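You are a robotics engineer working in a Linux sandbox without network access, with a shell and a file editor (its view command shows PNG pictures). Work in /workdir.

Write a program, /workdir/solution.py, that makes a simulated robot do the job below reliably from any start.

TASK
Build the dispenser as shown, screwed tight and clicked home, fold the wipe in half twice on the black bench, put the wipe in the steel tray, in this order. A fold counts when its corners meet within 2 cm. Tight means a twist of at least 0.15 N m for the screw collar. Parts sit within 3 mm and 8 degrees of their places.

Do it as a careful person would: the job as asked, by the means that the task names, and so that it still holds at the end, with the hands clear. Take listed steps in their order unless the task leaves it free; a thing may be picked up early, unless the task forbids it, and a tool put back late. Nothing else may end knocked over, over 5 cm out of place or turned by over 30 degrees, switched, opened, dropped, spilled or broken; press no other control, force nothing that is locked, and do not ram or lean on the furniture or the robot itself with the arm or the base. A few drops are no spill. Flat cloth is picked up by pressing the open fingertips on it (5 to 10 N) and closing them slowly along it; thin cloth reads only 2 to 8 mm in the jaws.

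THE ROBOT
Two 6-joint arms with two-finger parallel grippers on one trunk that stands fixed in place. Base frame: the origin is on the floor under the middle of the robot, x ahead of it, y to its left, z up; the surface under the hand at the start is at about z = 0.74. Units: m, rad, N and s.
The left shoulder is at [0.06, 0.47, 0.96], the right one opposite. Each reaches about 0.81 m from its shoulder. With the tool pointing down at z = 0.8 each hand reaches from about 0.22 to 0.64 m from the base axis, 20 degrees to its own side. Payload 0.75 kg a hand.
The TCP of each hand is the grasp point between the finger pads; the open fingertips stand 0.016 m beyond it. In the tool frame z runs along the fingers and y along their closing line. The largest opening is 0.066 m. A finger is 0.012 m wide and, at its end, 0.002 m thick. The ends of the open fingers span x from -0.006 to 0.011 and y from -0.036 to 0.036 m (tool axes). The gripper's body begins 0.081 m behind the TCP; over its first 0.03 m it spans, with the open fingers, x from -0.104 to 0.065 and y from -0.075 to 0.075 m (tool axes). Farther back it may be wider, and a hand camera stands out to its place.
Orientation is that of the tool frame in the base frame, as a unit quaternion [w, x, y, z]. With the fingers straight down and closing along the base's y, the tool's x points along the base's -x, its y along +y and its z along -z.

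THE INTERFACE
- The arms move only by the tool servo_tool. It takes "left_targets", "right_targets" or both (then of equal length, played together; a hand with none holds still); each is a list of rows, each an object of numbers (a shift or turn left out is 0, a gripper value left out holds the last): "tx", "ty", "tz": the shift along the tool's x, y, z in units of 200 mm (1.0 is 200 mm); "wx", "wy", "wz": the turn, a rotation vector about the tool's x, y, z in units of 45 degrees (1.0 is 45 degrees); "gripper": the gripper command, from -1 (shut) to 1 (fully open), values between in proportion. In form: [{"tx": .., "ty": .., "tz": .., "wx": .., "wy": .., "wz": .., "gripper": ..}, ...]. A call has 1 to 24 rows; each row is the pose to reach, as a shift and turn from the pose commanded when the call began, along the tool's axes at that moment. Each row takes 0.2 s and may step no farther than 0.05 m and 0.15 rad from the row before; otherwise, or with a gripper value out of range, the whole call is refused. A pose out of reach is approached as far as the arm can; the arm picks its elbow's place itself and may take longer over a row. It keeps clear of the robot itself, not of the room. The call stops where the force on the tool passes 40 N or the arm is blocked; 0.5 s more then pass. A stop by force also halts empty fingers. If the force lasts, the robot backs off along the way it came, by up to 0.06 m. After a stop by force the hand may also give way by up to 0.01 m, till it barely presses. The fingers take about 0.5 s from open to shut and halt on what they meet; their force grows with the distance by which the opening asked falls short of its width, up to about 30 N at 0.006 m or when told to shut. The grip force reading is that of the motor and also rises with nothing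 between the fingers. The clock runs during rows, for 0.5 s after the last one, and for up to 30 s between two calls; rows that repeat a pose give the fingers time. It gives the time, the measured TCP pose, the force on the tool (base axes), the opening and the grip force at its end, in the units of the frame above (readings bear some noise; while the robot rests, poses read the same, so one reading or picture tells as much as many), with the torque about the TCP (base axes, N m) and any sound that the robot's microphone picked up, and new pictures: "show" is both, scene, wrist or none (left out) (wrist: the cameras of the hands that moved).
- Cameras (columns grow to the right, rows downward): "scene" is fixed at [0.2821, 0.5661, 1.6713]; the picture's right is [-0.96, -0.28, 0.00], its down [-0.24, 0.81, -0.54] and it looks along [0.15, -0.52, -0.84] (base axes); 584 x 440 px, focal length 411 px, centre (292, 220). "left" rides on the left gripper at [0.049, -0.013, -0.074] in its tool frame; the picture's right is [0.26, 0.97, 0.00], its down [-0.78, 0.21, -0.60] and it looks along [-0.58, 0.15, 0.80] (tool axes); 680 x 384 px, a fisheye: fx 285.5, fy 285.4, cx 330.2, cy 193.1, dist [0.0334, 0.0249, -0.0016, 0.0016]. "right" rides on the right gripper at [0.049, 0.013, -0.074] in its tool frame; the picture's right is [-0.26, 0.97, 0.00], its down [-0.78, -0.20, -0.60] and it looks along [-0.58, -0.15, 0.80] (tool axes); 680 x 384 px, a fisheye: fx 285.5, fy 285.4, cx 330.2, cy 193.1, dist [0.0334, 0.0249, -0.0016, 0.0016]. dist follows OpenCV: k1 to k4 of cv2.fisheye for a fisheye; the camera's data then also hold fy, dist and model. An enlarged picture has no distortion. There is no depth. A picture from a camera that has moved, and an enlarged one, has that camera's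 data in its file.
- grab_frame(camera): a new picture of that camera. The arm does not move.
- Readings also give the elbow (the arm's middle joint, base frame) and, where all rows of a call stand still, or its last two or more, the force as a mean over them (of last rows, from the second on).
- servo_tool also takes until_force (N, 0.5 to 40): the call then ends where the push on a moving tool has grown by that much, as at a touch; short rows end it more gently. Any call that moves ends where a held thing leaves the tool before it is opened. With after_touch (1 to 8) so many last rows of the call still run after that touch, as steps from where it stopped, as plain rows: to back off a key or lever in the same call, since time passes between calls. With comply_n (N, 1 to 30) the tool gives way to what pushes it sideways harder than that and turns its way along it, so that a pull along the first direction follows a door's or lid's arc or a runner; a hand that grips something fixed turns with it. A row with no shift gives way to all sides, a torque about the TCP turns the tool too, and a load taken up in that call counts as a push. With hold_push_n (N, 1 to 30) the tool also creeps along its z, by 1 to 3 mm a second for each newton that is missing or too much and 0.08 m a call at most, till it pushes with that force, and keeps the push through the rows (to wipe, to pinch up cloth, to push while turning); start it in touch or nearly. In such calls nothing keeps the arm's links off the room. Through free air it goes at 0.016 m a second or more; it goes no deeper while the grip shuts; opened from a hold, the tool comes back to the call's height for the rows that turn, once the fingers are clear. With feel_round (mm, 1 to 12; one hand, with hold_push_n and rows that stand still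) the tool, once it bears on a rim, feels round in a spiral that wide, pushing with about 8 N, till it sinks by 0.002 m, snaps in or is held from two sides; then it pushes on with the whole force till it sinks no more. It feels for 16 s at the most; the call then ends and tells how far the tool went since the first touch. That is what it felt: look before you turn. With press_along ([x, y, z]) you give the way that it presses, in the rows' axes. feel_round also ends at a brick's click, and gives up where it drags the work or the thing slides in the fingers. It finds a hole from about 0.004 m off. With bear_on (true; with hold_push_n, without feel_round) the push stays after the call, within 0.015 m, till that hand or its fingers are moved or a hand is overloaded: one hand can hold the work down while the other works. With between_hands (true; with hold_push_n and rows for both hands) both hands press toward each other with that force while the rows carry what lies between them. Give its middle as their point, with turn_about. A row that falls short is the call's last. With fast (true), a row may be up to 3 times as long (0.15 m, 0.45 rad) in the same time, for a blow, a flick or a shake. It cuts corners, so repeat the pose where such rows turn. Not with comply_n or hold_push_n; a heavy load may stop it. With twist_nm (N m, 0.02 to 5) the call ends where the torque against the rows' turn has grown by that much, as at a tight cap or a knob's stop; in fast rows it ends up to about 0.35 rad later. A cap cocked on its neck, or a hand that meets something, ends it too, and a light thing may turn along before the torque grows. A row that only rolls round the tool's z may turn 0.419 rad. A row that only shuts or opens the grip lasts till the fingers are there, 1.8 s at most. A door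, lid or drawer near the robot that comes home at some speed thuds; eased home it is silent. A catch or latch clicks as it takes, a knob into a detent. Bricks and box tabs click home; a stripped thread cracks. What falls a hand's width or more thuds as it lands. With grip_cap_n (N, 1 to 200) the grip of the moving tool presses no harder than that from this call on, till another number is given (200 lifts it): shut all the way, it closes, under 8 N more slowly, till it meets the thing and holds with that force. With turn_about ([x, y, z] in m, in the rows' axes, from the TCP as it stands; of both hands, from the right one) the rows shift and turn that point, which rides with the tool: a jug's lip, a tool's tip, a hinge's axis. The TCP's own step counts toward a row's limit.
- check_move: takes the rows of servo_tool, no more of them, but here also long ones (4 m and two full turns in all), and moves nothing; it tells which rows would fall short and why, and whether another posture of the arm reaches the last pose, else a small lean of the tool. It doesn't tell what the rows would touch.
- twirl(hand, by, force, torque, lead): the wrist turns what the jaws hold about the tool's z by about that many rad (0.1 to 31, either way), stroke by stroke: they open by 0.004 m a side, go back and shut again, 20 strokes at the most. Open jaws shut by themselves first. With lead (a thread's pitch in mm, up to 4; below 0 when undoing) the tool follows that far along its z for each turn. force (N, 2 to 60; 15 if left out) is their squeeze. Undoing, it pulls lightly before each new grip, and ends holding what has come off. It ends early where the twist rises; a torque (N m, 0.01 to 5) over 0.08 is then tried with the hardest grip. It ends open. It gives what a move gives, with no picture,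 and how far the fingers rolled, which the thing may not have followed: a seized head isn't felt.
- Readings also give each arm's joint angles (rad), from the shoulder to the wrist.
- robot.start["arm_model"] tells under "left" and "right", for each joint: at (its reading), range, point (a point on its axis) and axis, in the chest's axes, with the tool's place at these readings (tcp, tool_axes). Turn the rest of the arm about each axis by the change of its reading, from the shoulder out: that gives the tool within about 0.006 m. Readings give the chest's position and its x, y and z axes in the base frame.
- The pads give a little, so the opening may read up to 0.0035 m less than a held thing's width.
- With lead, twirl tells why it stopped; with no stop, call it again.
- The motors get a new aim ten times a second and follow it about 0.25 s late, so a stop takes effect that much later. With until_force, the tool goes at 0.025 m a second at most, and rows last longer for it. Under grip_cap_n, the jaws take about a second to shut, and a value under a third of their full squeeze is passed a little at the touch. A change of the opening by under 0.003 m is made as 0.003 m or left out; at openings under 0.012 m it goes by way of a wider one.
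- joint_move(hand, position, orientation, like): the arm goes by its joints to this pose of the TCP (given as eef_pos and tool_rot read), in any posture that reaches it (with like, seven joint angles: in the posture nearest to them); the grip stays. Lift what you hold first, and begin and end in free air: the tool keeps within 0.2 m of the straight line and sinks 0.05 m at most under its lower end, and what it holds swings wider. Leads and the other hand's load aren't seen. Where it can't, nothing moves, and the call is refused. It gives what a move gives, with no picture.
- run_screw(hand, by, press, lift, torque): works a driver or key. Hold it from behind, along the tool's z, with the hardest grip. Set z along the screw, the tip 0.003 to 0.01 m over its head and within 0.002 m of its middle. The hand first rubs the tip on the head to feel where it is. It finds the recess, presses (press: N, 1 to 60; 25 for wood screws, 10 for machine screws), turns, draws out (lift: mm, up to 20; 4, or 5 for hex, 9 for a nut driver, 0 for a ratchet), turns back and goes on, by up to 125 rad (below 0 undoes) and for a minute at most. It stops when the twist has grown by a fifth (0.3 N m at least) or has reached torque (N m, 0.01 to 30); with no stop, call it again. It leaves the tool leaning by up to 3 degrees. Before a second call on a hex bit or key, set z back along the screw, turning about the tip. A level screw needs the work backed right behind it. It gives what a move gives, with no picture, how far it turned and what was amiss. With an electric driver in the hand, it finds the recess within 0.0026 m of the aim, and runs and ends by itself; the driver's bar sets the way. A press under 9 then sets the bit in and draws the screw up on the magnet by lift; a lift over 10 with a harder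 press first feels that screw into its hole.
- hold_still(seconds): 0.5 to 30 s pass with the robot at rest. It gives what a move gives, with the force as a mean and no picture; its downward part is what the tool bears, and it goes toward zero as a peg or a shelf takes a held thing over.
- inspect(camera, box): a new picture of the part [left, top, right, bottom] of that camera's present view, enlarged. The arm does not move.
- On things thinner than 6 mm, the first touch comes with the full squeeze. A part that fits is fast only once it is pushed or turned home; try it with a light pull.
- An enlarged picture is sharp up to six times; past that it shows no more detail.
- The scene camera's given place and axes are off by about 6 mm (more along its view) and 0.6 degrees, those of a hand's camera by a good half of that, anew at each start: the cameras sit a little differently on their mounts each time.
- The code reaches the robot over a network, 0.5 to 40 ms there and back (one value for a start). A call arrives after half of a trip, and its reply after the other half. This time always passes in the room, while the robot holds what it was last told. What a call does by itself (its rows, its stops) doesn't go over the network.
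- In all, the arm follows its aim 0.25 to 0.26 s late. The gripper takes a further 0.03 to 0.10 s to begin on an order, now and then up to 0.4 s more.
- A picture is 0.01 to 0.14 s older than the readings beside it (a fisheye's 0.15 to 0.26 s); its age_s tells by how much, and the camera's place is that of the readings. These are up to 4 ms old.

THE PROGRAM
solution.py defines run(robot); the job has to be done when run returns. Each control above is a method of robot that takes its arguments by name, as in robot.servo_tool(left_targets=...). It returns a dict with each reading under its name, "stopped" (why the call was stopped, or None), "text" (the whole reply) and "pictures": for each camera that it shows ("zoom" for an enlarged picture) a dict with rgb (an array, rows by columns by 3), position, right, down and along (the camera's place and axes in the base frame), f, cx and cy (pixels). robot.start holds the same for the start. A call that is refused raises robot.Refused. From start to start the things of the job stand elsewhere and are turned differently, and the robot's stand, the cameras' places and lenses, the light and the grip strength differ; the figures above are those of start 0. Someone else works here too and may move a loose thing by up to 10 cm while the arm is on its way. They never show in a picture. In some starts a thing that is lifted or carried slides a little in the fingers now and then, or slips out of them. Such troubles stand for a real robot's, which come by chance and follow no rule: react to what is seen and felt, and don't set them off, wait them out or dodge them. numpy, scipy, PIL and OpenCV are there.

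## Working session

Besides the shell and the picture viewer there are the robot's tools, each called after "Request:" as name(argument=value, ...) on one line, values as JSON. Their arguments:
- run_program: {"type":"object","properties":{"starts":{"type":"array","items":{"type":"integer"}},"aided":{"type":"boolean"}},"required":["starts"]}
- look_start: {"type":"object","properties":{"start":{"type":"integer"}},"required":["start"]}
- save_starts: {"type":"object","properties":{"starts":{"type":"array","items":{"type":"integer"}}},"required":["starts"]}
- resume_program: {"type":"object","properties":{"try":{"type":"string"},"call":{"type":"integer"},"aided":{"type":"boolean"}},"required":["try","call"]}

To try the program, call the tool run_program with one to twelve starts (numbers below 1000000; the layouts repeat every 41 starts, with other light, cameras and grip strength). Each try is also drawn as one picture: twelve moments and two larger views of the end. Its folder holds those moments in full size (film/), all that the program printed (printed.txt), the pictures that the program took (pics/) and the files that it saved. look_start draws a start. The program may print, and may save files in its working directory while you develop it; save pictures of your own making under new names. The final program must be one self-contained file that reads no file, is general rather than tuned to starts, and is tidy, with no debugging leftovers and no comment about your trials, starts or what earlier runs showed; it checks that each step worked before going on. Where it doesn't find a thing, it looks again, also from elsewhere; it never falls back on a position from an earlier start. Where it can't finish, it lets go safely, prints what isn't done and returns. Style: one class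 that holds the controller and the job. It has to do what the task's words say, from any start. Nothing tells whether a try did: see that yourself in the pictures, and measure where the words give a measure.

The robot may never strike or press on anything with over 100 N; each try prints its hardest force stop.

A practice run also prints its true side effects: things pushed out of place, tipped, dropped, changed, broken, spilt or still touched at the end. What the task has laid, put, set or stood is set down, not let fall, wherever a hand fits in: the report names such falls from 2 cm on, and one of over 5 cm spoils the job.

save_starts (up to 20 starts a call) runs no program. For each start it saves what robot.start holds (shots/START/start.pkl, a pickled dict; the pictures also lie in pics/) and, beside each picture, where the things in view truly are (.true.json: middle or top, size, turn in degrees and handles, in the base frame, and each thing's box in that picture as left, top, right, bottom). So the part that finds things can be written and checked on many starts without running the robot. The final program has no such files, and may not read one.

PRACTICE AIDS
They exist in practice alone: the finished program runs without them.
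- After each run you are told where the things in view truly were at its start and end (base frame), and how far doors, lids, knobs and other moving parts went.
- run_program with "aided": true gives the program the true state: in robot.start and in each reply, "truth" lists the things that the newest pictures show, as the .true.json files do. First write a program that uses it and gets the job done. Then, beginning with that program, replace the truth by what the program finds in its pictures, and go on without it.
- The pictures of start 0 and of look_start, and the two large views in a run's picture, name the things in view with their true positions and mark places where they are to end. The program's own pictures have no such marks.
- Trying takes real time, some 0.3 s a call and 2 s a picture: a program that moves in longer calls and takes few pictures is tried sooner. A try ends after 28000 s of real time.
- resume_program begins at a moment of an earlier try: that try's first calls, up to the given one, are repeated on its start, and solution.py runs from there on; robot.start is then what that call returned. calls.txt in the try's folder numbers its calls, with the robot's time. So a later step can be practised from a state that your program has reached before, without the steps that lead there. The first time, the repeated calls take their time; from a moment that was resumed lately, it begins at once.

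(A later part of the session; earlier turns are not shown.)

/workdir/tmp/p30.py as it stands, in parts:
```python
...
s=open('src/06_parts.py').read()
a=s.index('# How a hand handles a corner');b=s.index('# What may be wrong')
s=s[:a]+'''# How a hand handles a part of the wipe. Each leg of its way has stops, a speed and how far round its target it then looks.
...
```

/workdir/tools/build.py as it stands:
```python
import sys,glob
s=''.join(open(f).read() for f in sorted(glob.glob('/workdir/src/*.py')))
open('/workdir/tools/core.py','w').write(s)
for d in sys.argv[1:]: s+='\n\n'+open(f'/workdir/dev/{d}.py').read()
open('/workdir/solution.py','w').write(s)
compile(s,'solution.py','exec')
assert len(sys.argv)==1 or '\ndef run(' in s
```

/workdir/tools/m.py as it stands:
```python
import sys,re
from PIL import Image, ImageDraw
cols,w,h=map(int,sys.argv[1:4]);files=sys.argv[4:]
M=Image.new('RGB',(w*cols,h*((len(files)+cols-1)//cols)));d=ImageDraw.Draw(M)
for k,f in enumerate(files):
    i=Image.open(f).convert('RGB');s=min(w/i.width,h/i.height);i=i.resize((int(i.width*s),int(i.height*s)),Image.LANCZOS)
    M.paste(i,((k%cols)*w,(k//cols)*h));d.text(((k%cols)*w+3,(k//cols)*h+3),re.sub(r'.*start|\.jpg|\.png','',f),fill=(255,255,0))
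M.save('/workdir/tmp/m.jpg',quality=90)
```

```bash
cd /workdir && sed -i "s/b=s.index('# What may be wrong')/b=len(s)/" tmp/p30.py && python tmp/p30.py && python - <<'EOF'
s=open('/workdir/src/06_parts.py').read();open('/workdir/src/06_parts.py','w').write(s.rstrip('\n')+'\n')
EOF
export OMP_NUM_THREADS=1 OPENBLAS_NUM_THREADS=1; python tools/build.py cache util cloth_util spy cloth12 && time python tools/dry.py 0; grep -v "settle\|touch\|WIPE\|TIPS\| AT " tmp/dry/log.txt | cut -c1-170 | tail -70
```

```text
1 0s anchor [-1.8  9.9  6.3  3.5  1.  -0.4]
3 4s anchor [-2.  10.3  1.7 -1.4  3.6 -1.5]
4 6s GAUGE [ 1.9  2.  -0. ]
4 6s PLAN 11.8743 ((525 145 0) (311 -69 0) (413 -172 0) (628 43 0))
7 10s stance left [0.317 0.116 0.74 ] yaw -47.4029 lean 0.0500 cost 0.0425 seen None
16 22s stance right [ 0.308 -0.163  0.74 ] yaw 42.4355 lean 0.0000 cost 0.0514 seen None
26 36s stances ((0.2000 -136 30 15) (0.1000 45 0 30))
28 41s stances ((1.0000 -136 75 0) (0.0000 45 0 15))
30 43s stances ((0.7000 -125 60 0) (0.0000 34 0 15)) ((0.8000 -148 45 0) (0.7000 57 0 15))
34 46s SEEN left vision None truth [ 84.1 -34.4   1. ]
36 47s SEEN right vision None truth
36 47s stances ((1.0000 -96 60 0) (0.0000 5 0 15)) ((1.2000 -90 45 -15) (0.0000 -1 0 0))
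56 74s GAPS fold1 (302 433 304 303 425 303)
56 74s OUTLINE ((525 145 0) (311 -69 0) (413 -172 0) (628 43 0))
56 74s PLAN 9.4372
59 79s stance left [ 0.342 -0.084  0.74 ] yaw -11.4592 lean 0.6370 cost 2.0511 seen [ 15. -17.   0.]
68 92s stance right [ 0.415 -0.156  0.74 ] yaw -90.0000 lean 0.6500 cost 0.4269 seen None
77 105s stances ((0.7000 0 30 45) (0.0000 -90 0 60))
79 108s stances ((0.1000 9 0 55) (0.0000 -99 0 70)) ((0.5000 3 -25 85) (1.1000 -76 -10 70))
83 112s SEEN left vision None truth
85 112s SEEN right vision [21.2 -9.2] truth
85 112s stances ((0.6000 -3 -20 55) (1.1000 -87 -20 70))
89 114s SEEN left vision None truth
91 115s SEEN right vision None truth
91 115s stances ((0.0000 37 55 60) (0.8000 -127 -20 45)) ((0.3000 40 45 60) (3.0000 -130 -30 45))
137 193s GAPS fold2 (302 433 304 303 425 303)
137 193s STACK fold2 (98, 290, 1) (202, -227, 0) (-21, -432, 0) (-223, -206, 0) max 433
137 193s OUTLINE ((462 81 0) (564 -21 0) (457 -128 0) (354 -26 0))
137 193s smooth left 1.5957 [ 0.495 -0.495 -0.   ]
145 209s walk 0 [131.3  29.2 -75.7] [ 73.4  29.7 -72.2] [-0.5  1.  -0.7]
146 211s walk 1 [ 86.8  30.  -82. ] [ 73.8  30.2 -82.8] [-0.5  1.  -0.7]
147 214s walk 2 [ 86.   30.3 -90.1] [ 28.2  30.7 -86.4] [-0.5  1.  -0.7]
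148 217s walk 3 [ 42.3  31.3 -99.4] [  29.4   31.4 -100.2] [-0.5  1.  -0.7]
149 219s walk 4 [  41.6   30.8 -107.5] [ -16.3   31.  -103.7] [-0.5  1.  -0.7]
150 221s smooth left 0.2071 [ 247.5 -247.5   -0. ]
158 234s walk 0 [132.6  21.5 -54.7] [ 74.7  21.2 -51.2] [-0.5  1.  -0.7]
159 236s walk 1 [ 88.   19.8 -60.1] [ 75.1  19.7 -60.9] [-0.5  1.  -0.7]
160 239s walk 2 [ 87.3  20.5 -65.3] [ 29.4  20.3 -61.7] [-0.5  1.  -0.7]
161 242s walk 3 [ 43.4  20.1 -71.3] [ 30.4  20.  -72.1] [-0.5  1.  -0.7]
162 245s walk 4 [ 42.6  19.9 -76.9] [-15.3  19.8 -73.3] [-0.5  1.  -0.7]
165 246s GAPS smooth1 (302 433 304 303 425 303)
165 246s STACK smooth1 (98, 290, 1) (202, -227, 0) (-21, -432, 0) (-223, -206, 0) max 433
175 261s OUTLINE ((462 81 0) (564 -21 0) (457 -128 0) (354 -26 0))
175 261s PLAN 1.5625
176 265s stance right [ 0.411 -0.071  0.74 ] yaw -45.0000 lean 0.0354 cost 0.2530 seen None
185 277s stances ((0.0000 0 0 0))
187 280s stances ((0.0000 0 0 0)) ((0.0000 0 0 0)) ((0.0000 0 0 0))
195 289s GAPS tray (302 433 304 303 425 303)
195 289s STACK tray (-62, 209, 1) (-19, -303, 0) (-321, -290, 0) (-303, 13, 0) max 433
195 289s smooth right 0.2147 [0. 0. 0.]
203 301s walk 0 [134.5  27.4 -41.8] [ 76.6  27.4 -38.4] [-0.1 -0.5 -0.3]
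204 303s walk 1 [ 90.2  28.  -47.3] [ 77.2  28.  -48.2] [-0.1 -0.5 -0.3]
205 306s walk 2 [ 89.5  28.3 -54.6] [ 31.6  28.2 -51.2] [-0.1 -0.5 -0.3]
206 309s walk 3 [ 45.5  28.3 -60.3] [ 32.5  28.4 -61.2] [-0.1 -0.5 -0.3]
207 312s walk 4 [ 44.9  28.7 -67.9] [-13.1  28.6 -64.6] [-0.1 -0.5 -0.3]
208 313s smooth right 0.2439 [0. 0. 0.]
216 326s walk 0 [135.   23.5 -29.7] [ 77.1  23.4 -26.4] [-0.1 -0.5 -0.3]
217 329s walk 1 [ 90.2  22.8 -33.8] [ 77.3  22.7 -34.6] [-0.1 -0.5 -0.3]
218 331s walk 2 [ 90.3  22.8 -39.5] [ 32.4  22.7 -36.2] [-0.1 -0.5 -0.3]
219 334s walk 3 [ 45.4  22.3 -43.8] [ 32.4  22.3 -44.6] [-0.1 -0.5 -0.3]
220 337s walk 4 [ 45.6  22.5 -49.8] [-12.3  22.4 -46.6] [-0.1 -0.5 -0.3]
223 338s GAPS smooth2 (302 433 304 303 425 303)
223 338s STACK smooth2 (-62, 209, 1) (-19, -303, 0) (-321, -290, 0) (-303, 13, 0) max 433
225 341s GAPS end (302 433 304 303 425 303)
225 341s STACK end (-62, 209, 1) (-19, -303, 0) (-321, -290, 0) (-303, 13, 0) max 433
real	0m29.714s
user	0m29.521s
sys	0m0.184s
```

Request:
run_program(starts=[0,3,5,9,18,7,8,10,16,4,15,2], aided=true)

```text
start 0: the program ran to its end; ended at 322 s after 179 calls; force stops 0; side effects: none; picture: runs/030_start0/film.png
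truly, at the start (base frame, m): dispenser bottle middle [0.59, 0.209, 0.783], turned -68.0 degrees; dispenser pump middle [0.66, 0.358, 0.752], turned 157.0 degrees; travel lock sleeve middle [0.44, 0.381, 0.752], turned -84.0 degrees; screw collar middle [0.506, 0.38, 0.747], turned -166.0 degrees; pump dish middle [0.322, 0.244, 0.75], turned 137.0 degrees; dust cover middle [0.355, 0.378, 0.747], turned -147.0 degrees; wipe middle [0.456, -0.036, 0.74], its own corners [[0.306, 0.127, 0.741], [0.294, -0.175, 0.741], [0.597, -0.193, 0.741], [0.609, 0.11, 0.741]], 100% lying open; black bench top [0.602, 0.0, 0.74], turned -90.0 degrees; tray top [0.46, -0.335, 0.744], turned -90.0 degrees; steel tray middle [0.46, -0.335, 0.751], turned -90.0 degrees; pump stand middle [0.585, 0.39, 0.779], turned -90.0 degrees
truly, at the end (base frame, m): dispenser bottle middle [0.59, 0.209, 0.783], turned -68.0 degrees; dispenser pump middle [0.66, 0.358, 0.752], turned 157.0 degrees; travel lock sleeve middle [0.44, 0.381, 0.752], turned -84.0 degrees; screw collar middle [0.506, 0.38, 0.747], turned -166.0 degrees; pump dish middle [0.322, 0.244, 0.75], turned 137.0 degrees; dust cover middle [0.355, 0.378, 0.747], turned -147.0 degrees; wipe middle [0.496, 0.067, 0.751], its own corners [[0.544, 0.116, 0.741], [0.473, 0.087, 0.742], [0.513, 0.192, 0.764], [0.504, 0.128, 0.741]], 29% lying open; black bench top [0.602, 0.0, 0.74], turned -90.0 degrees; tray top [0.46, -0.335, 0.744], turned -90.0 degrees; steel tray middle [0.46, -0.335, 0.751], turned -90.0 degrees; pump stand middle [0.585, 0.39, 0.779], turned -90.0 degrees
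^^^^^^
  File "solution.py", line 1823, in straddle
    arm, stance = route.arm, self.pinching(route)
                  ^^^^^^^^^
AttributeError: 'types.SimpleNamespace' object has no attribute 'arm'

start 3: the program ran to its end; ended at 387 s after 215 calls; force stops 0; side effects: none; picture: runs/030_start3/film.png
truly, at the start (base frame, m): dispenser bottle middle [0.486, 0.415, 0.783], turned -89.0 degrees; dispenser pump middle [0.337, 0.498, 0.752], turned -64.0 degrees; travel lock sleeve middle [0.341, 0.177, 0.752], turned 51.0 degrees; screw collar middle [0.372, 0.236, 0.747], turned 82.0 degrees; pump dish middle [0.353, 0.363, 0.75], turned -86.0 degrees; dust cover middle [0.573, 0.193, 0.747], turned -78.0 degrees; wipe middle [0.487, -0.019, 0.74], its own corners [[0.327, 0.135, 0.741], [0.334, -0.167, 0.741], [0.637, -0.167, 0.741], [0.631, 0.136, 0.741]], 100% lying open; black bench top [0.602, 0.0, 0.74], turned -90.0 degrees; tray top [0.46, -0.335, 0.744], turned -90.0 degrees; steel tray middle [0.46, -0.335, 0.751], turned -90.0 degrees; pump stand middle [0.585, 0.39, 0.779], turned -90.0 degrees
truly, at the end (base frame, m): dispenser bottle middle [0.486, 0.415, 0.783], turned -89.0 degrees; dispenser pump middle [0.337, 0.498, 0.752], turned -64.0 degrees; travel lock sleeve middle [0.341, 0.177, 0.752], turned 51.0 degrees; screw collar middle [0.372, 0.236, 0.747], turned 82.0 degrees; pump dish middle [0.353, 0.363, 0.75], turned -86.0 degrees; dust cover middle [0.573, 0.193, 0.747], turned -78.0 degrees; wipe middle [0.478, -0.333, 0.747], its own corners [[0.408, -0.252, 0.747], [0.415, -0.25, 0.751], [0.409, -0.268, 0.752], [0.416, -0.255, 0.745]], 28% lying open; tray top [0.46, -0.335, 0.744], turned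 -90.0 degrees; steel tray middle [0.46, -0.335, 0.751], turned -90.0 degrees; pump stand middle [0.585, 0.39, 0.779], turned -90.0 degrees

start 5: the program ran to its end; ended at 359 s after 215 calls; force stops 1, the hardest at 40 N; side effects: none; picture: runs/030_start5/film.png
truly, at the start (base frame, m): dispenser bottle middle [0.329, 0.372, 0.783], turned -122.0 degrees; dispenser pump middle [0.407, 0.229, 0.752], turned 114.0 degrees; travel lock sleeve middle [0.506, 0.435, 0.752], turned -59.0 degrees; screw collar middle [0.55, 0.349, 0.747], turned -7.0 degrees; pump dish middle [0.59, 0.232, 0.75], turned -10.0 degrees; dust cover middle [0.525, 0.525, 0.747], turned 112.0 degrees; wipe middle [0.513, 0.013, 0.74], its own corners [[0.36, 0.174, 0.741], [0.353, -0.129, 0.741], [0.657, -0.141, 0.741], [0.663, 0.161, 0.741]], 100% lying open; black bench top [0.602, 0.05, 0.74], turned -90.0 degrees; tray top [0.46, -0.285, 0.744], turned -90.0 degrees; pump stand middle [0.585, 0.44, 0.779], turned -90.0 degrees; steel tray middle [0.46, -0.285, 0.751], turned -90.0 degrees; dispenser leaflet middle [0.79, 0.221, 0.873], turned -92.0 degrees
truly, at the end (base frame, m): dispenser bottle middle [0.329, 0.372, 0.783], turned -122.0 degrees; dispenser pump middle [0.407, 0.229, 0.752], turned 114.0 degrees; travel lock sleeve middle [0.506, 0.435, 0.752], turned -59.0 degrees; screw collar middle [0.55, 0.349, 0.747], turned -7.0 degrees; pump dish middle [0.59, 0.232, 0.75], turned -10.0 degrees; dust cover middle [0.525, 0.525, 0.747], turned 112.0 degrees; wipe middle [0.49, -0.25, 0.749], its own corners [[0.456, -0.168, 0.764], [0.479, -0.163, 0.773], [0.455, -0.163, 0.77], [0.47, -0.168, 0.759]], 25% lying open; tray top [0.464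, -0.275, 0.744], turned -89.0 degrees; pump stand middle [0.585, 0.44, 0.779], turned -90.0 degrees; steel tray middle [0.464, -0.275, 0.751], turned -89.0 degrees

start 9: the program ran to its end; ended at 354 s after 201 calls; force stops 0; side effects: none; picture: runs/030_start9/film.png
truly, at the start (base frame, m): dispenser bottle middle [0.397, 0.437, 0.783], turned 77.0 degrees; dispenser pump middle [0.647, 0.467, 0.752], turned 177.0 degrees; travel lock sleeve middle [0.374, 0.291, 0.752], turned 113.0 degrees; screw collar middle [0.312, 0.255, 0.747], turned -141.0 degrees; pump dish middle [0.508, 0.481, 0.75], turned 61.0 degrees; dust cover middle [0.586, 0.316, 0.747], turned 7.0 degrees; wipe middle [0.446, 0.039, 0.74], its own corners [[0.303, 0.209, 0.741], [0.277, -0.092, 0.741], [0.579, -0.124, 0.741], [0.606, 0.177, 0.741]], 100% lying open; black bench top [0.602, 0.05, 0.74], turned -90.0 degrees; tray top [0.46, -0.285, 0.744], turned -90.0 degrees; pump stand middle [0.585, 0.44, 0.779], turned -90.0 degrees; steel tray middle [0.46, -0.285, 0.751], turned -90.0 degrees
truly, at the end (base frame, m): dispenser bottle middle [0.397, 0.437, 0.783], turned 77.0 degrees; dispenser pump middle [0.647, 0.467, 0.752], turned 177.0 degrees; travel lock sleeve middle [0.374, 0.291, 0.752], turned 113.0 degrees; screw collar middle [0.312, 0.255, 0.747], turned -141.0 degrees; pump dish middle [0.508, 0.481, 0.75], turned 61.0 degrees; wipe middle [0.489, -0.298, 0.748], its own corners [[0.425, -0.234, 0.745], [0.43, -0.213, 0.749], [0.413, -0.215, 0.745], [0.429, -0.232, 0.745]], 29% lying open; black bench top [0.602, 0.05, 0.74], turned -90.0 degrees; tray top [0.46, -0.285, 0.744], turned -90.0 degrees; steel tray middle [0.46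, -0.285, 0.751], turned -90.0 degrees; pump stand middle [0.585, 0.44, 0.779], turned -90.0 degrees

start 18: the program ran to its end; ended at 409 s after 230 calls; force stops 2, the hardest at 40 N; side effects: none; picture: runs/030_start18/film.png
truly, at the start (base frame, m): dispenser bottle middle [0.322, 0.257, 0.783], turned -172.0 degrees; dispenser pump middle [0.417, 0.465, 0.752], turned -24.0 degrees; travel lock sleeve middle [0.468, 0.361, 0.752], turned -152.0 degrees; screw collar middle [0.563, 0.26, 0.747], turned 20.0 degrees; pump dish middle [0.317, 0.403, 0.75], turned -162.0 degrees; dust cover middle [0.545, 0.352, 0.747], turned -69.0 degrees; wipe middle [0.458, 0.003, 0.74], its own corners [[0.298, 0.157, 0.741], [0.304, -0.145, 0.741], [0.608, -0.145, 0.741], [0.602, 0.158, 0.741]], 100% lying open; black bench top [0.552, 0.05, 0.74], turned -90.0 degrees; tray top [0.41, -0.285, 0.744], turned -90.0 degrees; pump stand middle [0.535, 0.44, 0.779], turned -90.0 degrees; steel tray middle [0.41, -0.285, 0.751], turned -90.0 degrees
truly, at the end (base frame, m): dispenser bottle middle [0.322, 0.257, 0.783], turned -172.0 degrees; dispenser pump middle [0.417, 0.465, 0.752], turned -24.0 degrees; travel lock sleeve middle [0.468, 0.361, 0.752], turned -152.0 degrees; screw collar middle [0.563, 0.26, 0.747], turned 20.0 degrees; pump dish middle [0.317, 0.403, 0.75], turned -162.0 degrees; dust cover middle [0.545, 0.352, 0.747], turned -69.0 degrees; wipe middle [0.436, -0.265, 0.748], its own corners [[0.42, -0.176, 0.745], [0.424, -0.176, 0.76], [0.418, -0.168, 0.77], [0.427, -0.18, 0.744]], 27% lying open; black bench top [0.552, 0.05, 0.74], turned -90.0 degrees; tray top [0.411, -0.282, 0.744], turned -90.0 degrees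; pump stand middle [0.535, 0.44, 0.779], turned -90.0 degrees; steel tray middle [0.411, -0.282, 0.751], turned -90.0 degrees

start 7: the program ran to its end; ended at 395 s after 218 calls; force stops 0; side effects: none; picture: runs/030_start7/film.png
truly, at the start (base frame, m): dispenser bottle middle [0.395, 0.34, 0.783], turned 103.0 degrees; dispenser pump middle [0.371, 0.183, 0.752], turned -102.0 degrees; travel lock sleeve middle [0.324, 0.355, 0.752], turned -128.0 degrees; screw collar middle [0.312, 0.417, 0.747], turned -87.0 degrees; pump dish middle [0.549, 0.177, 0.75], turned -178.0 degrees; dust cover middle [0.549, 0.258, 0.747], turned 163.0 degrees; wipe middle [0.426, -0.006, 0.74], its own corners [[0.261, 0.143, 0.741], [0.277, -0.159, 0.741], [0.581, -0.149, 0.741], [0.565, 0.153, 0.741]], 100% lying open; black bench top [0.602, 0.0, 0.74], turned -90.0 degrees; tray top [0.46, -0.335, 0.744], turned -90.0 degrees; pump stand middle [0.585, 0.39, 0.779], turned -90.0 degrees; steel tray middle [0.46, -0.335, 0.751], turned -90.0 degrees
truly, at the end (base frame, m): dispenser bottle middle [0.395, 0.34, 0.783], turned 103.0 degrees; dispenser pump middle [0.371, 0.183, 0.752], turned -102.0 degrees; travel lock sleeve middle [0.324, 0.355, 0.752], turned -128.0 degrees; screw collar middle [0.312, 0.417, 0.747], turned -87.0 degrees; pump dish middle [0.549, 0.177, 0.75], turned -178.0 degrees; dust cover middle [0.549, 0.258, 0.747], turned 163.0 degrees; wipe middle [0.477, -0.348, 0.747], its own corners [[0.411, -0.275, 0.746], [0.415, -0.275, 0.752], [0.396, -0.276, 0.747], [0.412, -0.27, 0.745]], 28% lying open; black bench top [0.602, 0.0, 0.74], turned -90.0 degrees; tray top [0.46, -0.335, 0.744], turned -90.0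 degrees; steel tray middle [0.46, -0.335, 0.751], turned -90.0 degrees; pump stand middle [0.585, 0.39, 0.779], turned -90.0 degrees

start 8: the program ran to its end; ended at 353 s after 203 calls; force stops 1, the hardest at 40 N; side effects: none; picture: runs/030_start8/film.png
truly, at the start (base frame, m): dispenser bottle middle [0.318, 0.523, 0.783], turned 151.0 degrees; dispenser pump middle [0.603, 0.219, 0.752], turned 102.0 degrees; travel lock sleeve middle [0.605, 0.166, 0.752], turned 161.0 degrees; screw collar middle [0.308, 0.219, 0.747], turned 142.0 degrees; pump dish middle [0.623, 0.351, 0.75], turned -85.0 degrees; dust cover middle [0.41, 0.448, 0.747], turned 9.0 degrees; wipe middle [0.386, 0.023, 0.74], its own corners [[0.211, 0.16, 0.741], [0.248, -0.14, 0.741], [0.551, -0.109, 0.741], [0.513, 0.192, 0.741]], 100% lying open; black bench top [0.552, 0.05, 0.74], turned -90.0 degrees; tray top [0.41, -0.285, 0.744], turned -90.0 degrees; steel tray middle [0.41, -0.285, 0.751], turned -90.0 degrees; pump stand middle [0.535, 0.44, 0.779], turned -90.0 degrees
truly, at the end (base frame, m): dispenser bottle middle [0.318, 0.523, 0.783], turned 151.0 degrees; dispenser pump middle [0.603, 0.219, 0.752], turned 102.0 degrees; travel lock sleeve middle [0.605, 0.166, 0.752], turned 161.0 degrees; screw collar middle [0.308, 0.219, 0.747], turned 142.0 degrees; pump dish middle [0.623, 0.351, 0.75], turned -85.0 degrees; dust cover middle [0.41, 0.448, 0.747], turned 9.0 degrees; wipe middle [0.412, -0.288, 0.748], its own corners [[0.35, -0.202, 0.746], [0.331, -0.223, 0.749], [0.332, -0.23, 0.748], [0.358, -0.216, 0.745]], 29% lying open; black bench top [0.552, 0.05, 0.74], turned -90.0 degrees; tray top [0.41, -0.285, 0.744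], turned -90.0 degrees; pump stand middle [0.535, 0.44, 0.779], turned -90.0 degrees; steel tray middle [0.41, -0.285, 0.751], turned -90.0 degrees

start 10: the program ran to its end; ended at 364 s after 208 calls; force stops 0; side effects: none; picture: runs/030_start10/film.png
truly, at the start (base frame, m): dispenser bottle middle [0.302, 0.476, 0.783], turned 58.0 degrees; dispenser pump middle [0.441, 0.232, 0.752], turned 129.0 degrees; travel lock sleeve middle [0.688, 0.432, 0.752], turned -8.0 degrees; screw collar middle [0.253, 0.224, 0.747], turned -118.0 degrees; pump dish middle [0.345, 0.222, 0.75], turned 172.0 degrees; dust cover middle [0.289, 0.317, 0.747], turned -14.0 degrees; wipe middle [0.459, 0.009, 0.74], its own corners [[0.304, 0.168, 0.741], [0.3, -0.134, 0.741], [0.604, -0.144, 0.741], [0.608, 0.159, 0.741]], 100% lying open; black bench top [0.552, 0.05, 0.74], turned -90.0 degrees; tray top [0.41, -0.285, 0.744], turned -90.0 degrees; pump stand middle [0.535, 0.44, 0.779], turned -90.0 degrees; steel tray middle [0.41, -0.285, 0.751], turned -90.0 degrees
truly, at the end (base frame, m): dispenser bottle middle [0.302, 0.476, 0.783], turned 58.0 degrees; dispenser pump middle [0.441, 0.232, 0.752], turned 129.0 degrees; travel lock sleeve middle [0.688, 0.432, 0.752], turned -8.0 degrees; screw collar middle [0.253, 0.224, 0.747], turned -118.0 degrees; pump dish middle [0.345, 0.222, 0.75], turned 172.0 degrees; dust cover middle [0.289, 0.317, 0.747], turned -14.0 degrees; wipe middle [0.446, -0.308, 0.751], its own corners [[0.427, -0.215, 0.759], [0.444, -0.217, 0.747], [0.401, -0.21, 0.745], [0.437, -0.22, 0.748]], 25% lying open; black bench top [0.552, 0.05, 0.74], turned -90.0 degrees; tray top [0.412, -0.287, 0.744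], turned -89.0 degrees; steel tray middle [0.412, -0.287, 0.751], turned -89.0 degrees

start 16: the program ran to its end; ended at 406 s after 229 calls; force stops 0; side effects: none; picture: runs/030_start16/film.png
truly, at the start (base frame, m): dispenser bottle middle [0.69, 0.467, 0.783], turned 1.0 degrees; dispenser pump middle [0.349, 0.534, 0.752], turned 19.0 degrees; travel lock sleeve middle [0.596, 0.204, 0.752], turned -46.0 degrees; screw collar middle [0.377, 0.346, 0.747], turned 109.0 degrees; pump dish middle [0.306, 0.214, 0.75], turned -11.0 degrees; dust cover middle [0.674, 0.102, 0.747], turned 24.0 degrees; wipe middle [0.485, -0.025, 0.74], its own corners [[0.328, 0.132, 0.741], [0.329, -0.171, 0.741], [0.633, -0.175, 0.741], [0.631, 0.127, 0.741]], 100% lying open; black bench top [0.602, 0.0, 0.74], turned -90.0 degrees; tray top [0.46, -0.335, 0.744], turned -90.0 degrees; pump stand middle [0.585, 0.39, 0.779], turned -90.0 degrees; steel tray middle [0.46, -0.335, 0.751], turned -90.0 degrees
truly, at the end (base frame, m): dispenser bottle middle [0.69, 0.467, 0.783], turned 1.0 degrees; dispenser pump middle [0.349, 0.534, 0.752], turned 19.0 degrees; travel lock sleeve middle [0.596, 0.204, 0.752], turned -46.0 degrees; screw collar middle [0.377, 0.346, 0.747], turned 109.0 degrees; pump dish middle [0.342, 0.308, 0.75], turned -10.0 degrees; dust cover middle [0.674, 0.102, 0.747], turned 24.0 degrees; wipe middle [0.47, -0.338, 0.748], its own corners [[0.402, -0.276, 0.745], [0.392, -0.259, 0.745], [0.39, -0.275, 0.747], [0.406, -0.285, 0.744]], 28% lying open; tray top [0.46, -0.335, 0.744], turned -90.0 degrees; steel tray middle [0.46, -0.335, 0.751], turned -90.0 degrees; pump stand middle [0.585, 0.39, 0.779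], turned -90.0 degrees

start 4: the program ran to its end; ended at 411 s after 229 calls; force stops 0; side effects: none; picture: runs/030_start4/film.png
truly, at the start (base frame, m): dispenser bottle middle [0.492, 0.53, 0.783], turned 21.0 degrees; dispenser pump middle [0.382, 0.297, 0.752], turned -46.0 degrees; travel lock sleeve middle [0.38, 0.53, 0.752], turned 78.0 degrees; screw collar middle [0.569, 0.282, 0.747], turned 9.0 degrees; pump dish middle [0.301, 0.178, 0.75], turned -119.0 degrees; dust cover middle [0.444, 0.419, 0.747], turned -100.0 degrees; wipe middle [0.448, -0.021, 0.74], its own corners [[0.285, 0.129, 0.741], [0.298, -0.173, 0.741], [0.601, -0.166, 0.741], [0.589, 0.137, 0.741]], 100% lying open; black bench top [0.552, 0.0, 0.74], turned -90.0 degrees; tray top [0.41, -0.335, 0.744], turned -90.0 degrees; pump stand middle [0.535, 0.39, 0.779], turned -90.0 degrees; steel tray middle [0.41, -0.335, 0.751], turned -90.0 degrees
truly, at the end (base frame, m): dispenser bottle middle [0.492, 0.53, 0.783], turned 21.0 degrees; dispenser pump middle [0.382, 0.297, 0.752], turned -46.0 degrees; travel lock sleeve middle [0.38, 0.53, 0.752], turned 78.0 degrees; screw collar middle [0.569, 0.282, 0.747], turned 9.0 degrees; pump dish middle [0.301, 0.178, 0.75], turned -119.0 degrees; dust cover middle [0.444, 0.419, 0.747], turned -100.0 degrees; wipe middle [0.424, -0.34, 0.747], its own corners [[0.349, -0.266, 0.747], [0.352, -0.266, 0.751], [0.354, -0.27, 0.751], [0.358, -0.267, 0.745]], 26% lying open; tray top [0.41, -0.335, 0.744], turned -90.0 degrees; steel tray middle [0.41, -0.335, 0.751], turned -90.0 degrees; pump stand middle [0.535, 0.39, 0.779], turned -90.0 degrees

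start 15: the program ran to its end; ended at 343 s after 184 calls; force stops 1, the hardest at 40 N; side effects: none; picture: runs/030_start15/film.png
truly, at the start (base frame, m): dispenser bottle middle [0.579, 0.497, 0.783], turned 72.0 degrees; dispenser pump middle [0.358, 0.175, 0.752], turned -93.0 degrees; travel lock sleeve middle [0.395, 0.313, 0.752], turned 155.0 degrees; screw collar middle [0.314, 0.348, 0.747], turned 137.0 degrees; pump dish middle [0.576, 0.187, 0.75], turned -76.0 degrees; dust cover middle [0.688, 0.386, 0.747], turned -114.0 degrees; wipe middle [0.466, -0.054, 0.74], its own corners [[0.3, 0.093, 0.741], [0.319, -0.209, 0.741], [0.622, -0.195, 0.741], [0.603, 0.107, 0.741]], 100% lying open; black bench top [0.602, 0.0, 0.74], turned -90.0 degrees; steel tray middle [0.46, -0.335, 0.751], turned -90.0 degrees; pump stand middle [0.585, 0.39, 0.779], turned -90.0 degrees
truly, at the end (base frame, m): dispenser bottle middle [0.579, 0.497, 0.783], turned 72.0 degrees; dispenser pump middle [0.358, 0.175, 0.752], turned -93.0 degrees; travel lock sleeve middle [0.395, 0.313, 0.752], turned 155.0 degrees; screw collar middle [0.314, 0.348, 0.747], turned 137.0 degrees; pump dish middle [0.576, 0.187, 0.75], turned -76.0 degrees; dust cover middle [0.688, 0.386, 0.747], turned -114.0 degrees; wipe middle [0.462, -0.308, 0.749], its own corners [[0.388, -0.274, 0.746], [0.383, -0.254, 0.752], [0.369, -0.229, 0.745], [0.387, -0.269, 0.745]], 28% lying open; black bench top [0.602, 0.0, 0.74], turned -90.0 degrees; tray top [0.46, -0.335, 0.744], turned -90.0 degrees; steel tray middle [0.46, -0.335, 0.751], turned -90.0 degrees; pump stand middle [0.585, 0.39, 0.779], turned -90.0 degrees

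start 2: the program ran to its end; ended at 344 s after 189 calls; force stops 0; side effects: none; picture: runs/030_start2/film.png
truly, at the start (base frame, m): dispenser bottle middle [0.442, 0.377, 0.783], turned 32.0 degrees; dispenser pump middle [0.581, 0.506, 0.752], turned 17.0 degrees; travel lock sleeve middle [0.431, 0.303, 0.752], turned -151.0 degrees; screw collar middle [0.703, 0.188, 0.747], turned -161.0 degrees; pump dish middle [0.419, 0.2, 0.75], turned -87.0 degrees; dust cover middle [0.746, 0.503, 0.747], turned 3.0 degrees; wipe middle [0.5, -0.026, 0.74], its own corners [[0.323, 0.108, 0.741], [0.365, -0.192, 0.741], [0.667, -0.155, 0.741], [0.625, 0.145, 0.741]], 100% lying open; black bench top [0.652, 0.0, 0.74], turned -90.0 degrees; tray top [0.51, -0.335, 0.744], turned -90.0 degrees; pump stand middle [0.635, 0.39, 0.779], turned -90.0 degrees
truly, at the end (base frame, m): dispenser bottle middle [0.442, 0.377, 0.783], turned 32.0 degrees; dispenser pump middle [0.581, 0.506, 0.752], turned 17.0 degrees; travel lock sleeve middle [0.431, 0.303, 0.752], turned -151.0 degrees; screw collar middle [0.703, 0.188, 0.747], turned -161.0 degrees; pump dish middle [0.419, 0.2, 0.75], turned -87.0 degrees; dust cover middle [0.746, 0.503, 0.747], turned 3.0 degrees; wipe middle [0.539, -0.337, 0.748], its own corners [[0.468, -0.271, 0.745], [0.463, -0.279, 0.745], [0.445, -0.284, 0.749], [0.466, -0.276, 0.745]], 27% lying open; black bench top [0.652, 0.0, 0.74], turned -90.0 degrees; tray top [0.51, -0.335, 0.744], turned -90.0 degrees; steel tray middle [0.51, -0.335, 0.751], turned -90.0 degrees; pump stand middle [0.635, 0.39, 0.779], turned -90.0 degrees
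```

```bash
cd /workdir; cat > tmp/e3.sh <<'EOF'
r=$1;shift;pat=$1;shift
for s in ${@:-0 3 5 9 18 7 8 10 16 4 15 2}; do echo "== $s"; grep -E "$pat" runs/${r}_start$s/log.txt | cut -d' ' -f3- | sed 's/, / /g' | cut -c1-150; done
EOF
bash tmp/e3.sh 030 "STACK (fold2|smooth1|tray|smooth2)|AT 1 laid|NOSMOOTH"
```

```text
== 0
AT 1 laid l tip (5 12 59) corners (12 16 1) (1 16 1) w 19.4
AT 1 laid r tip (14 12 63) corners (17 8 24) (0 15 1) w 19.8
STACK fold2 (50 47 1) (-23 23 0) (51 21 1) (-33 -37 22) max 104
STACK smooth1 (50 -19 1) (-29 29 0) (47 22 1) (-39 -53 23) max 117
== 3
AT 1 laid l tip (6 1 70) corners (2 5 1) (4 2 1) w 20.2
AT 1 laid r tip (15 12 62) corners (-4 6 4) (-7 0 1) w 19.8
STACK fold2 (11 7 1) (0 -8 0) (-8 -3 5) (-2 -5 10) max 11
STACK smooth1 (15 20 1) (0 -8 0) (-7 -2 4) (1 -5 9) max 10
STACK tray (6 6 5) (-1 -8 6) (-5 -1 9) (14 0 8) max 19
STACK smooth2 (6 26 5) (-3 -8 2) (-5 -1 6) (13 -7 7) max 19
== 5
AT 1 laid l tip (7 14 61) corners (2 4 3) (3 1 1) w 19.7
AT 1 laid r tip (12 11 62) corners (3 3 8) (-5 0 1) w 20.2
STACK fold2 (20 6 1) (1 -9 1) (-18 9 5) (-6 -1 17) max 26
STACK smooth1 (28 15 1) (1 -10 0) (-20 5 2) (-14 -4 2) max 26
STACK tray (-2 34 5) (1 -9 2) (-5 10 7) (4 -9 4) max 21
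STACK smooth2 (-33 90 19) (0 -14 5) (-5 10 14) (-5 -14 11) max 26
== 9
AT 1 laid l tip (5 14 57) corners (3 11 3) (5 0 1) w 20.5
AT 1 laid r tip (13 11 62) corners (15 9 2) (-7 2 1) w 19.8
STACK fold2 (20 10 1) (10 -5 1) (8 9 28) (6 4 34) max 35
STACK smooth1 (17 27 1) (8 -6 1) (-10 2 1) (-18 -11 1) max 26
STACK tray (26 23 5) (4 -4 0) (-17 1 5) (-18 -12 1) max 24
STACK smooth2 (26 37 5) (2 -4 0) (-19 2 4) (-16 -15 0) max 22
== 18
AT 1 laid l tip (1 5 69) corners (17 2 2) (3 0 1) w 19.8
AT 1 laid r tip (13 11 64) corners (-1 5 4) (0 2 1) w 20.1
STACK fold2 (30 13 1) (-4 -10 4) (-23 -6 5) (-17 -5 18) max 25
STACK smooth1 (37 23 1) (-5 -10 0) (-28 -3 0) (-22 -4 1) max 28
STACK tray (30 35 5) (-3 -11 1) (-29 0 3) (-8 -11 12) max 29
STACK smooth2 (-22 86 4) (-4 -7 1) (-4 -3 16) (-11 -8 26) max 30
== 7
AT 1 laid l tip (6 11 66) corners (4 8 4) (4 0 1) w 19.8
AT 1 laid r tip (14 12 65) corners (2 9 2) (-10 3 1) w 19.8
STACK fold2 (20 9 1) (9 -4 0) (-5 2 0) (-13 -7 13) max 26
STACK smooth1 (30 10 1) (8 -3 0) (-5 2 1) (-9 -12 4) max 20
STACK tray (13 11 5) (6 -1 1) (5 3 8) (6 -12 7) max 15
STACK smooth2 (12 35 5) (5 -1 1) (5 2 7) (6 -17 2) max 20
== 8
AT 1 laid l tip (-2 -2 69) corners (7 -5 1) (3 1 1) w 20.1
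AT 1 laid r tip (11 8 64) corners (10 33 2) (-7 0 1) w 20.1
STACK fold2 (14 28 1) (-12 -7 2) (16 -21 21) (12 3 38) max 44
STACK smooth1 (17 25 1) (-12 -9 1) (10 -26 4) (-10 -8 12) max 28
STACK tray (12 38 5) (-13 -9 5) (8 -28 5) (18 -31 4) max 39
STACK smooth2 (15 38 5) (-14 -7 1) (6 -27 4) (13 -27 3) max 33
== 10
AT 1 laid l tip (3 8 65) corners (3 8 12) (4 2 1) w 19.7
AT 1 laid r tip (13 13 65) corners (-5 8 2) (-6 0 1) w 19.7
STACK fold2 (1 10 1) (6 -10 14) (9 2 10) (18 -6 15) max 24
STACK smooth1 (-62 45 1) (-4 -9 11) (-7 10 2) (-3 -23 2) max 33
STACK tray (-4 104 8) (-3 -10 12) (-1 7 1) (-11 -32 -3) max 41
STACK smooth2 (-1 116 8) (-6 -9 11) (-2 7 -1) (-13 -34 -3) max 43
== 16
AT 1 laid l tip (3 5 60) corners (7 1 1) (7 1 1) w 19.7
AT 1 laid r tip (14 13 63) corners (-14 19 1) (-12 5 1) w 19.7
STACK fold2 (30 5 0) (-10 -2 1) (-24 -4 12) (51 13 16) max 77
STACK smooth1 (44 8 0) (-12 -2 1) (-26 -12 2) (-26 -12 4) max 29
STACK tray (32 -1 4) (-9 -3 1) (-22 -14 2) (-4 -21 3) max 26
STACK smooth2 (39 14 4) (-9 -4 1) (-25 -14 1) (-9 -16 3) max 28
== 4
AT 1 laid l tip (3 1 68) corners (1 5 4) (1 2 1) w 19.8
AT 1 laid r tip (13 13 65) corners (3 5 2) (-3 -1 1) w 19.8
STACK fold2 (24 9 1) (-3 -7 1) (-8 -2 21) (-5 -3 20) max 23
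STACK smooth1 (28 15 1) (-3 -9 0) (-11 -5 9) (-9 -3 9) max 15
STACK tray (4 18 5) (-1 -9 2) (-1 -6 7) (2 -4 7) max 9
STACK smooth2 (13 24 5) (-1 -9 2) (-1 -6 6) (3 -4 6) max 9
== 15
AT 1 laid l tip (6 14 60) corners (9 8 3) (4 -1 1) w 19.8
AT 1 laid r tip (14 12 63) corners (3 12 2) (-10 2 1) w 19.8
STACK fold2 (3 12 1) (4 1 1) (6 4 21) (11 -8 23) max 27
STACK smooth1 (-32 45 0) (2 1 1) (-10 5 8) (-20 -13 7) max 27
STACK tray (22 23 4) (7 0 1) (-13 -2 7) (-20 -23 9) max 37
STACK smooth2 (16 -5 5) (5 2 1) (-15 -6 7) (-39 -22 0) max 50
== 2
AT 1 laid l tip (4 15 59) corners (8 0 2) (4 0 1) w 19.8
AT 1 laid r tip (14 12 65) corners (1 14 5) (-3 2 1) w 20.2
STACK fold2 (6 1 1) (-4 4 0) (10 1 9) (10 -1 22) max 26
STACK smooth1 (15 23 1) (-6 3 0) (6 -1 1) (2 -9 2) max 14
STACK tray (6 -1 7) (-2 3 1) (8 -2 0) (8 -11 5) max 18
STACK smooth2 (19 23 6) (-5 2 0) (3 -3 0) (10 -21 4) max 28
```

```bash
cd /workdir && bash tmp/e3.sh 030 "AT 1 (held|down)|SEEN|PLAN" | awk '/==/{n=0} /PLAN/{n++} n<2||/PLAN/' | cut -c1-100 | sed 's/corners//;s/AT 1 //' | paste -sd' ' | sed 's/== /\n== /g' ; ls runs/030_start0/*.jpg | xargs -n1 basename | paste -sd' '
```

```text
== 0 PLAN 11.8743 ((525 145 0) (311 -69 0) (413 -172 0) (628 43 0)) held l tip (15 17 31)  (13 12 28) w 1.8 held r tip (25 12 35)  (16 5 34) w 1.8 SEEN left vision [16.4 23.5] truth [17.6 25.   1. ] SEEN right vision None truth [75.6  6.5  1. ] down l tip (18 15 18)  (15 9 16) (1 16 1) w 1.4 down r tip (13 15 19)  (4 10 25) (0 15 1) w 1.8 PLAN 9.6956 PLAN inf   p=j.plan_laying(j.wipe,300);j.note('PLAN',p.cost);j.bring(p);j.wipe=p.result;stack(j,'tray') 
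== 3 PLAN 11.9204 ((524 149 0) (310 -65 0) (412 -168 0) (627 47 0)) held l tip (21 15 31)  (11 5 30) w 2.2 held r tip (11 19 28)  (2 11 30) w 1.8 SEEN left vision [12.7  8.5] truth [14.1  8.7  1. ] SEEN right vision [-2.8 -8.5] truth [-3.5 -7.7  1. ] down l tip (18 16 23)  (8 4 18) (4 2 1) w 2.2 down r tip (15 15 20)  (4 7 23) (-7 0 1) w 1.8 PLAN 141.7830 PLAN 1.7436 
== 5 PLAN 13.5593 ((526 169 0) (312 -45 0) (415 -148 0) (629 67 0)) held l tip (28 8 33)  (27 4 35) w 1.2 held r tip (16 17 28)  (9 11 30) w 2.2 SEEN left vision [ 9.9 14.8] truth [11.9 13.9  1. ] SEEN right vision [  2.8 -12.7] truth [ -0.8 -13.6   1. ] down l tip (14 15 16)  (11 9 17) (3 1 1) w 0.7 down r tip (14 13 18)  (3 7 20) (-5 0 1) w 2.2 PLAN 10.3505 PLAN 1.8871 
== 9 PLAN 13.4076 ((526 167 0) (312 -47 0) (414 -149 0) (628 65 0)) held l tip (20 14 35)  (12 9 39) w 1.5 held r tip (11 21 34)  (6 15 30) w 1.9 SEEN left vision [4.2 7.1] truth [8.9 7.2 1. ] SEEN right vision [-15.6  -4.9] truth [-16.5  -5.4   1. ] down l tip (14 17 15)  (8 11 20) (5 0 1) w 1.5 down r tip (14 14 19)  (9 9 15) (-7 2 1) w 1.9 PLAN 170.2838 PLAN 2.9162 
== 18 PLAN 14.3520 ((571 135 0) (308 -16 0) (381 -142 0) (643 10 0)) held l tip (19 17 35)  (10 7 33) w 1.7 held r tip (13 19 34)  (4 10 32) w 2.3 SEEN left vision [19.9  2.2] truth [22.7  1.2  1. ] SEEN right vision [10.8 -0.6] truth [10.5  0.6  1. ] down l tip (20 17 20)  (14 6 12) (3 0 1) w 1.7 down r tip (14 15 19)  (11 14 6) (0 2 1) w 2.3 PLAN 10.2298 PLAN 4.5937 
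== 7 PLAN 11.9012 ((515 128 0) (301 -86 0) (403 -189 0) (617 26 0)) held l tip (19 19 35)  (10 11 34) w 2.3 held r tip (15 15 32)  (7 8 30) w 1.9 SEEN left vision [4.1 8.5] truth [6.4 7.8 1. ] SEEN right vision [-6.4 -9.2] truth [-8.4 -6.7  1. ] down l tip (17 16 19)  (9 7 21) (4 -1 1) w 1.9 down r tip (13 15 20)  (3 8 19) (-8 3 1) w 1.9 PLAN 162.3990 PLAN 1.3898 
== 8 PLAN 16.6696 ((573 138 0) (310 -13 0) (383 -139 0) (645 13 0)) held l tip (19 19 36)  (7 10 35) w 2.2 held r tip (16 19 32)  (18 8 27) w 2.2 SEEN left vision [28.5  9.6] truth [27.9  8.7  1. ] SEEN right vision [ 15.5 -11.5] truth [16.9 -8.8  1. ] down l tip (21 18 22)  (16 6 12) (3 1 1) w 2.2 down r tip (13 16 20)  (10 11 13) (-8 0 1) w 2.2 PLAN 10.7162 PLAN 3.1193 
== 10 PLAN 13.7869 ((568 134 0) (305 -18 0) (378 -143 0) (640 8 0)) held l tip (17 16 33)  (14 11 47) w 1.7 held r tip (17 23 29)  (9 16 31) w 1.7 SEEN left vision [-19.    9.6] truth [-15.8   8.9   1. ] SEEN right vision None truth [-24.1  -8.3   1. ] down l tip (17 16 19)  (12 11 29) (5 2 1) w 1.7 down r tip (15 16 20)  (5 8 22) (-6 0 1) w 1.7 PLAN 215.2178 PLAN 247.2452 
== 16 PLAN 11.5803 ((527 133 0) (312 -82 0) (415 -184 0) (629 30 0)) held l tip (21 19 35)  (11 10 32) w 2.0 held r tip (16 20 29)  (8 13 31) w 2.0 SEEN left vision [ 18.9 -13.4] truth [ 23.3 -14.1   1. ] SEEN right vision [-21.9  14.8] truth [-21.2  18.    1. ] down l tip (16 17 18)  (7 6 13) (7 1 1) w 1.7 down r tip (15 16 20)  (5 8 24) (-12 5 1) w 1.7 PLAN 111.6737 PLAN 3.2042 
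== 4 PLAN 11.9737 ((525 152 0) (311 -62 0) (413 -165 0) (628 50 0)) held l tip (10 20 30)  (-1 11 29) w 1.8 held r tip (16 17 31)  (8 7 33) w 1.8 SEEN left vision [12.7 14.8] truth [12.8 15.6  1. ] SEEN right vision [  2.8 -14.8] truth [  2.9 -15.3   1. ] down l tip (17 16 20)  (6 4 13) (1 2 1) w 1.8 down r tip (14 17 19)  (6 7 21) (-3 -1 1) w 1.8 PLAN 9.6010 PLAN 3.6546 
== 15 PLAN 12.2890 ((530 142 0) (316 -72 0) (418 -175 0) (632 39 0)) held l tip (18 18 33)  (13 10 32) w 1.9 held r tip (22 16 34)  (12 7 31) w 1.9 SEEN left vision [ 7.1 16.3] truth [ 9.2 14.6  1. ] SEEN right vision [ -0.7 -16.3] truth [ -2.8 -13.6   1. ] down l tip (16 15 17)  (11 8 19) (4 -1 1) w 1.9 down r tip (13 15 19)  (3 8 16) (-10 2 1) w 1.9 PLAN 189.2976 PLAN 3.0939 
== 2 PLAN 13.5133 ((546 131 0) (331 -84 0) (434 -186 0) (648 28 0)) held l tip (24 13 31)  (14 6 38) w 2.0 held r tip (15 20 31)  (10 12 32) w 2.2 SEEN left vision [2.1 6.4] truth [5.1 7.2 1. ] SEEN right vision [-25.5  -6.4] truth [-25.3  -4.7   1. ] down l tip (17 14 20)  (8 7 25) (4 0 1) w 1.8 down r tip (13 13 19)  (10 7 20) (-3 2 1) w 2.2 PLAN 9.3408 PLAN 1.4776
t00_corner.jpg t01_corner.jpg t02_held.jpg t03_leg.jpg t04_leg.jpg t05_leg.jpg t06_corner.jpg t07_corner.jpg t08_leg.jpg t09_down.jpg t10_laid.jpg t11_wipe.jpg t12_fold1.jpg t13_corner.jpg t14_corner.jpg t15_held.jpg t16_leg.jpg t17_leg.jpg t18_corner.jpg t19_corner.jpg t20_leg.jpg t21_corner.jpg t22_corner.jpg t23_leg.jpg t24_down.jpg t25_laid.jpg t26_wipe.jpg t27_fold2.jpg t28_smooth1.jpg t29_smooth1.jpg t30_wipe.jpg
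```

```bash
cd /workdir; python tools/m.py 4 480 360 $(for s in 3 5 9 18 7 8 10 16 4 15 2 0; do ls runs/030_start$s/*smooth1.jpg | head -1; done)
```

```text
(no output)
```

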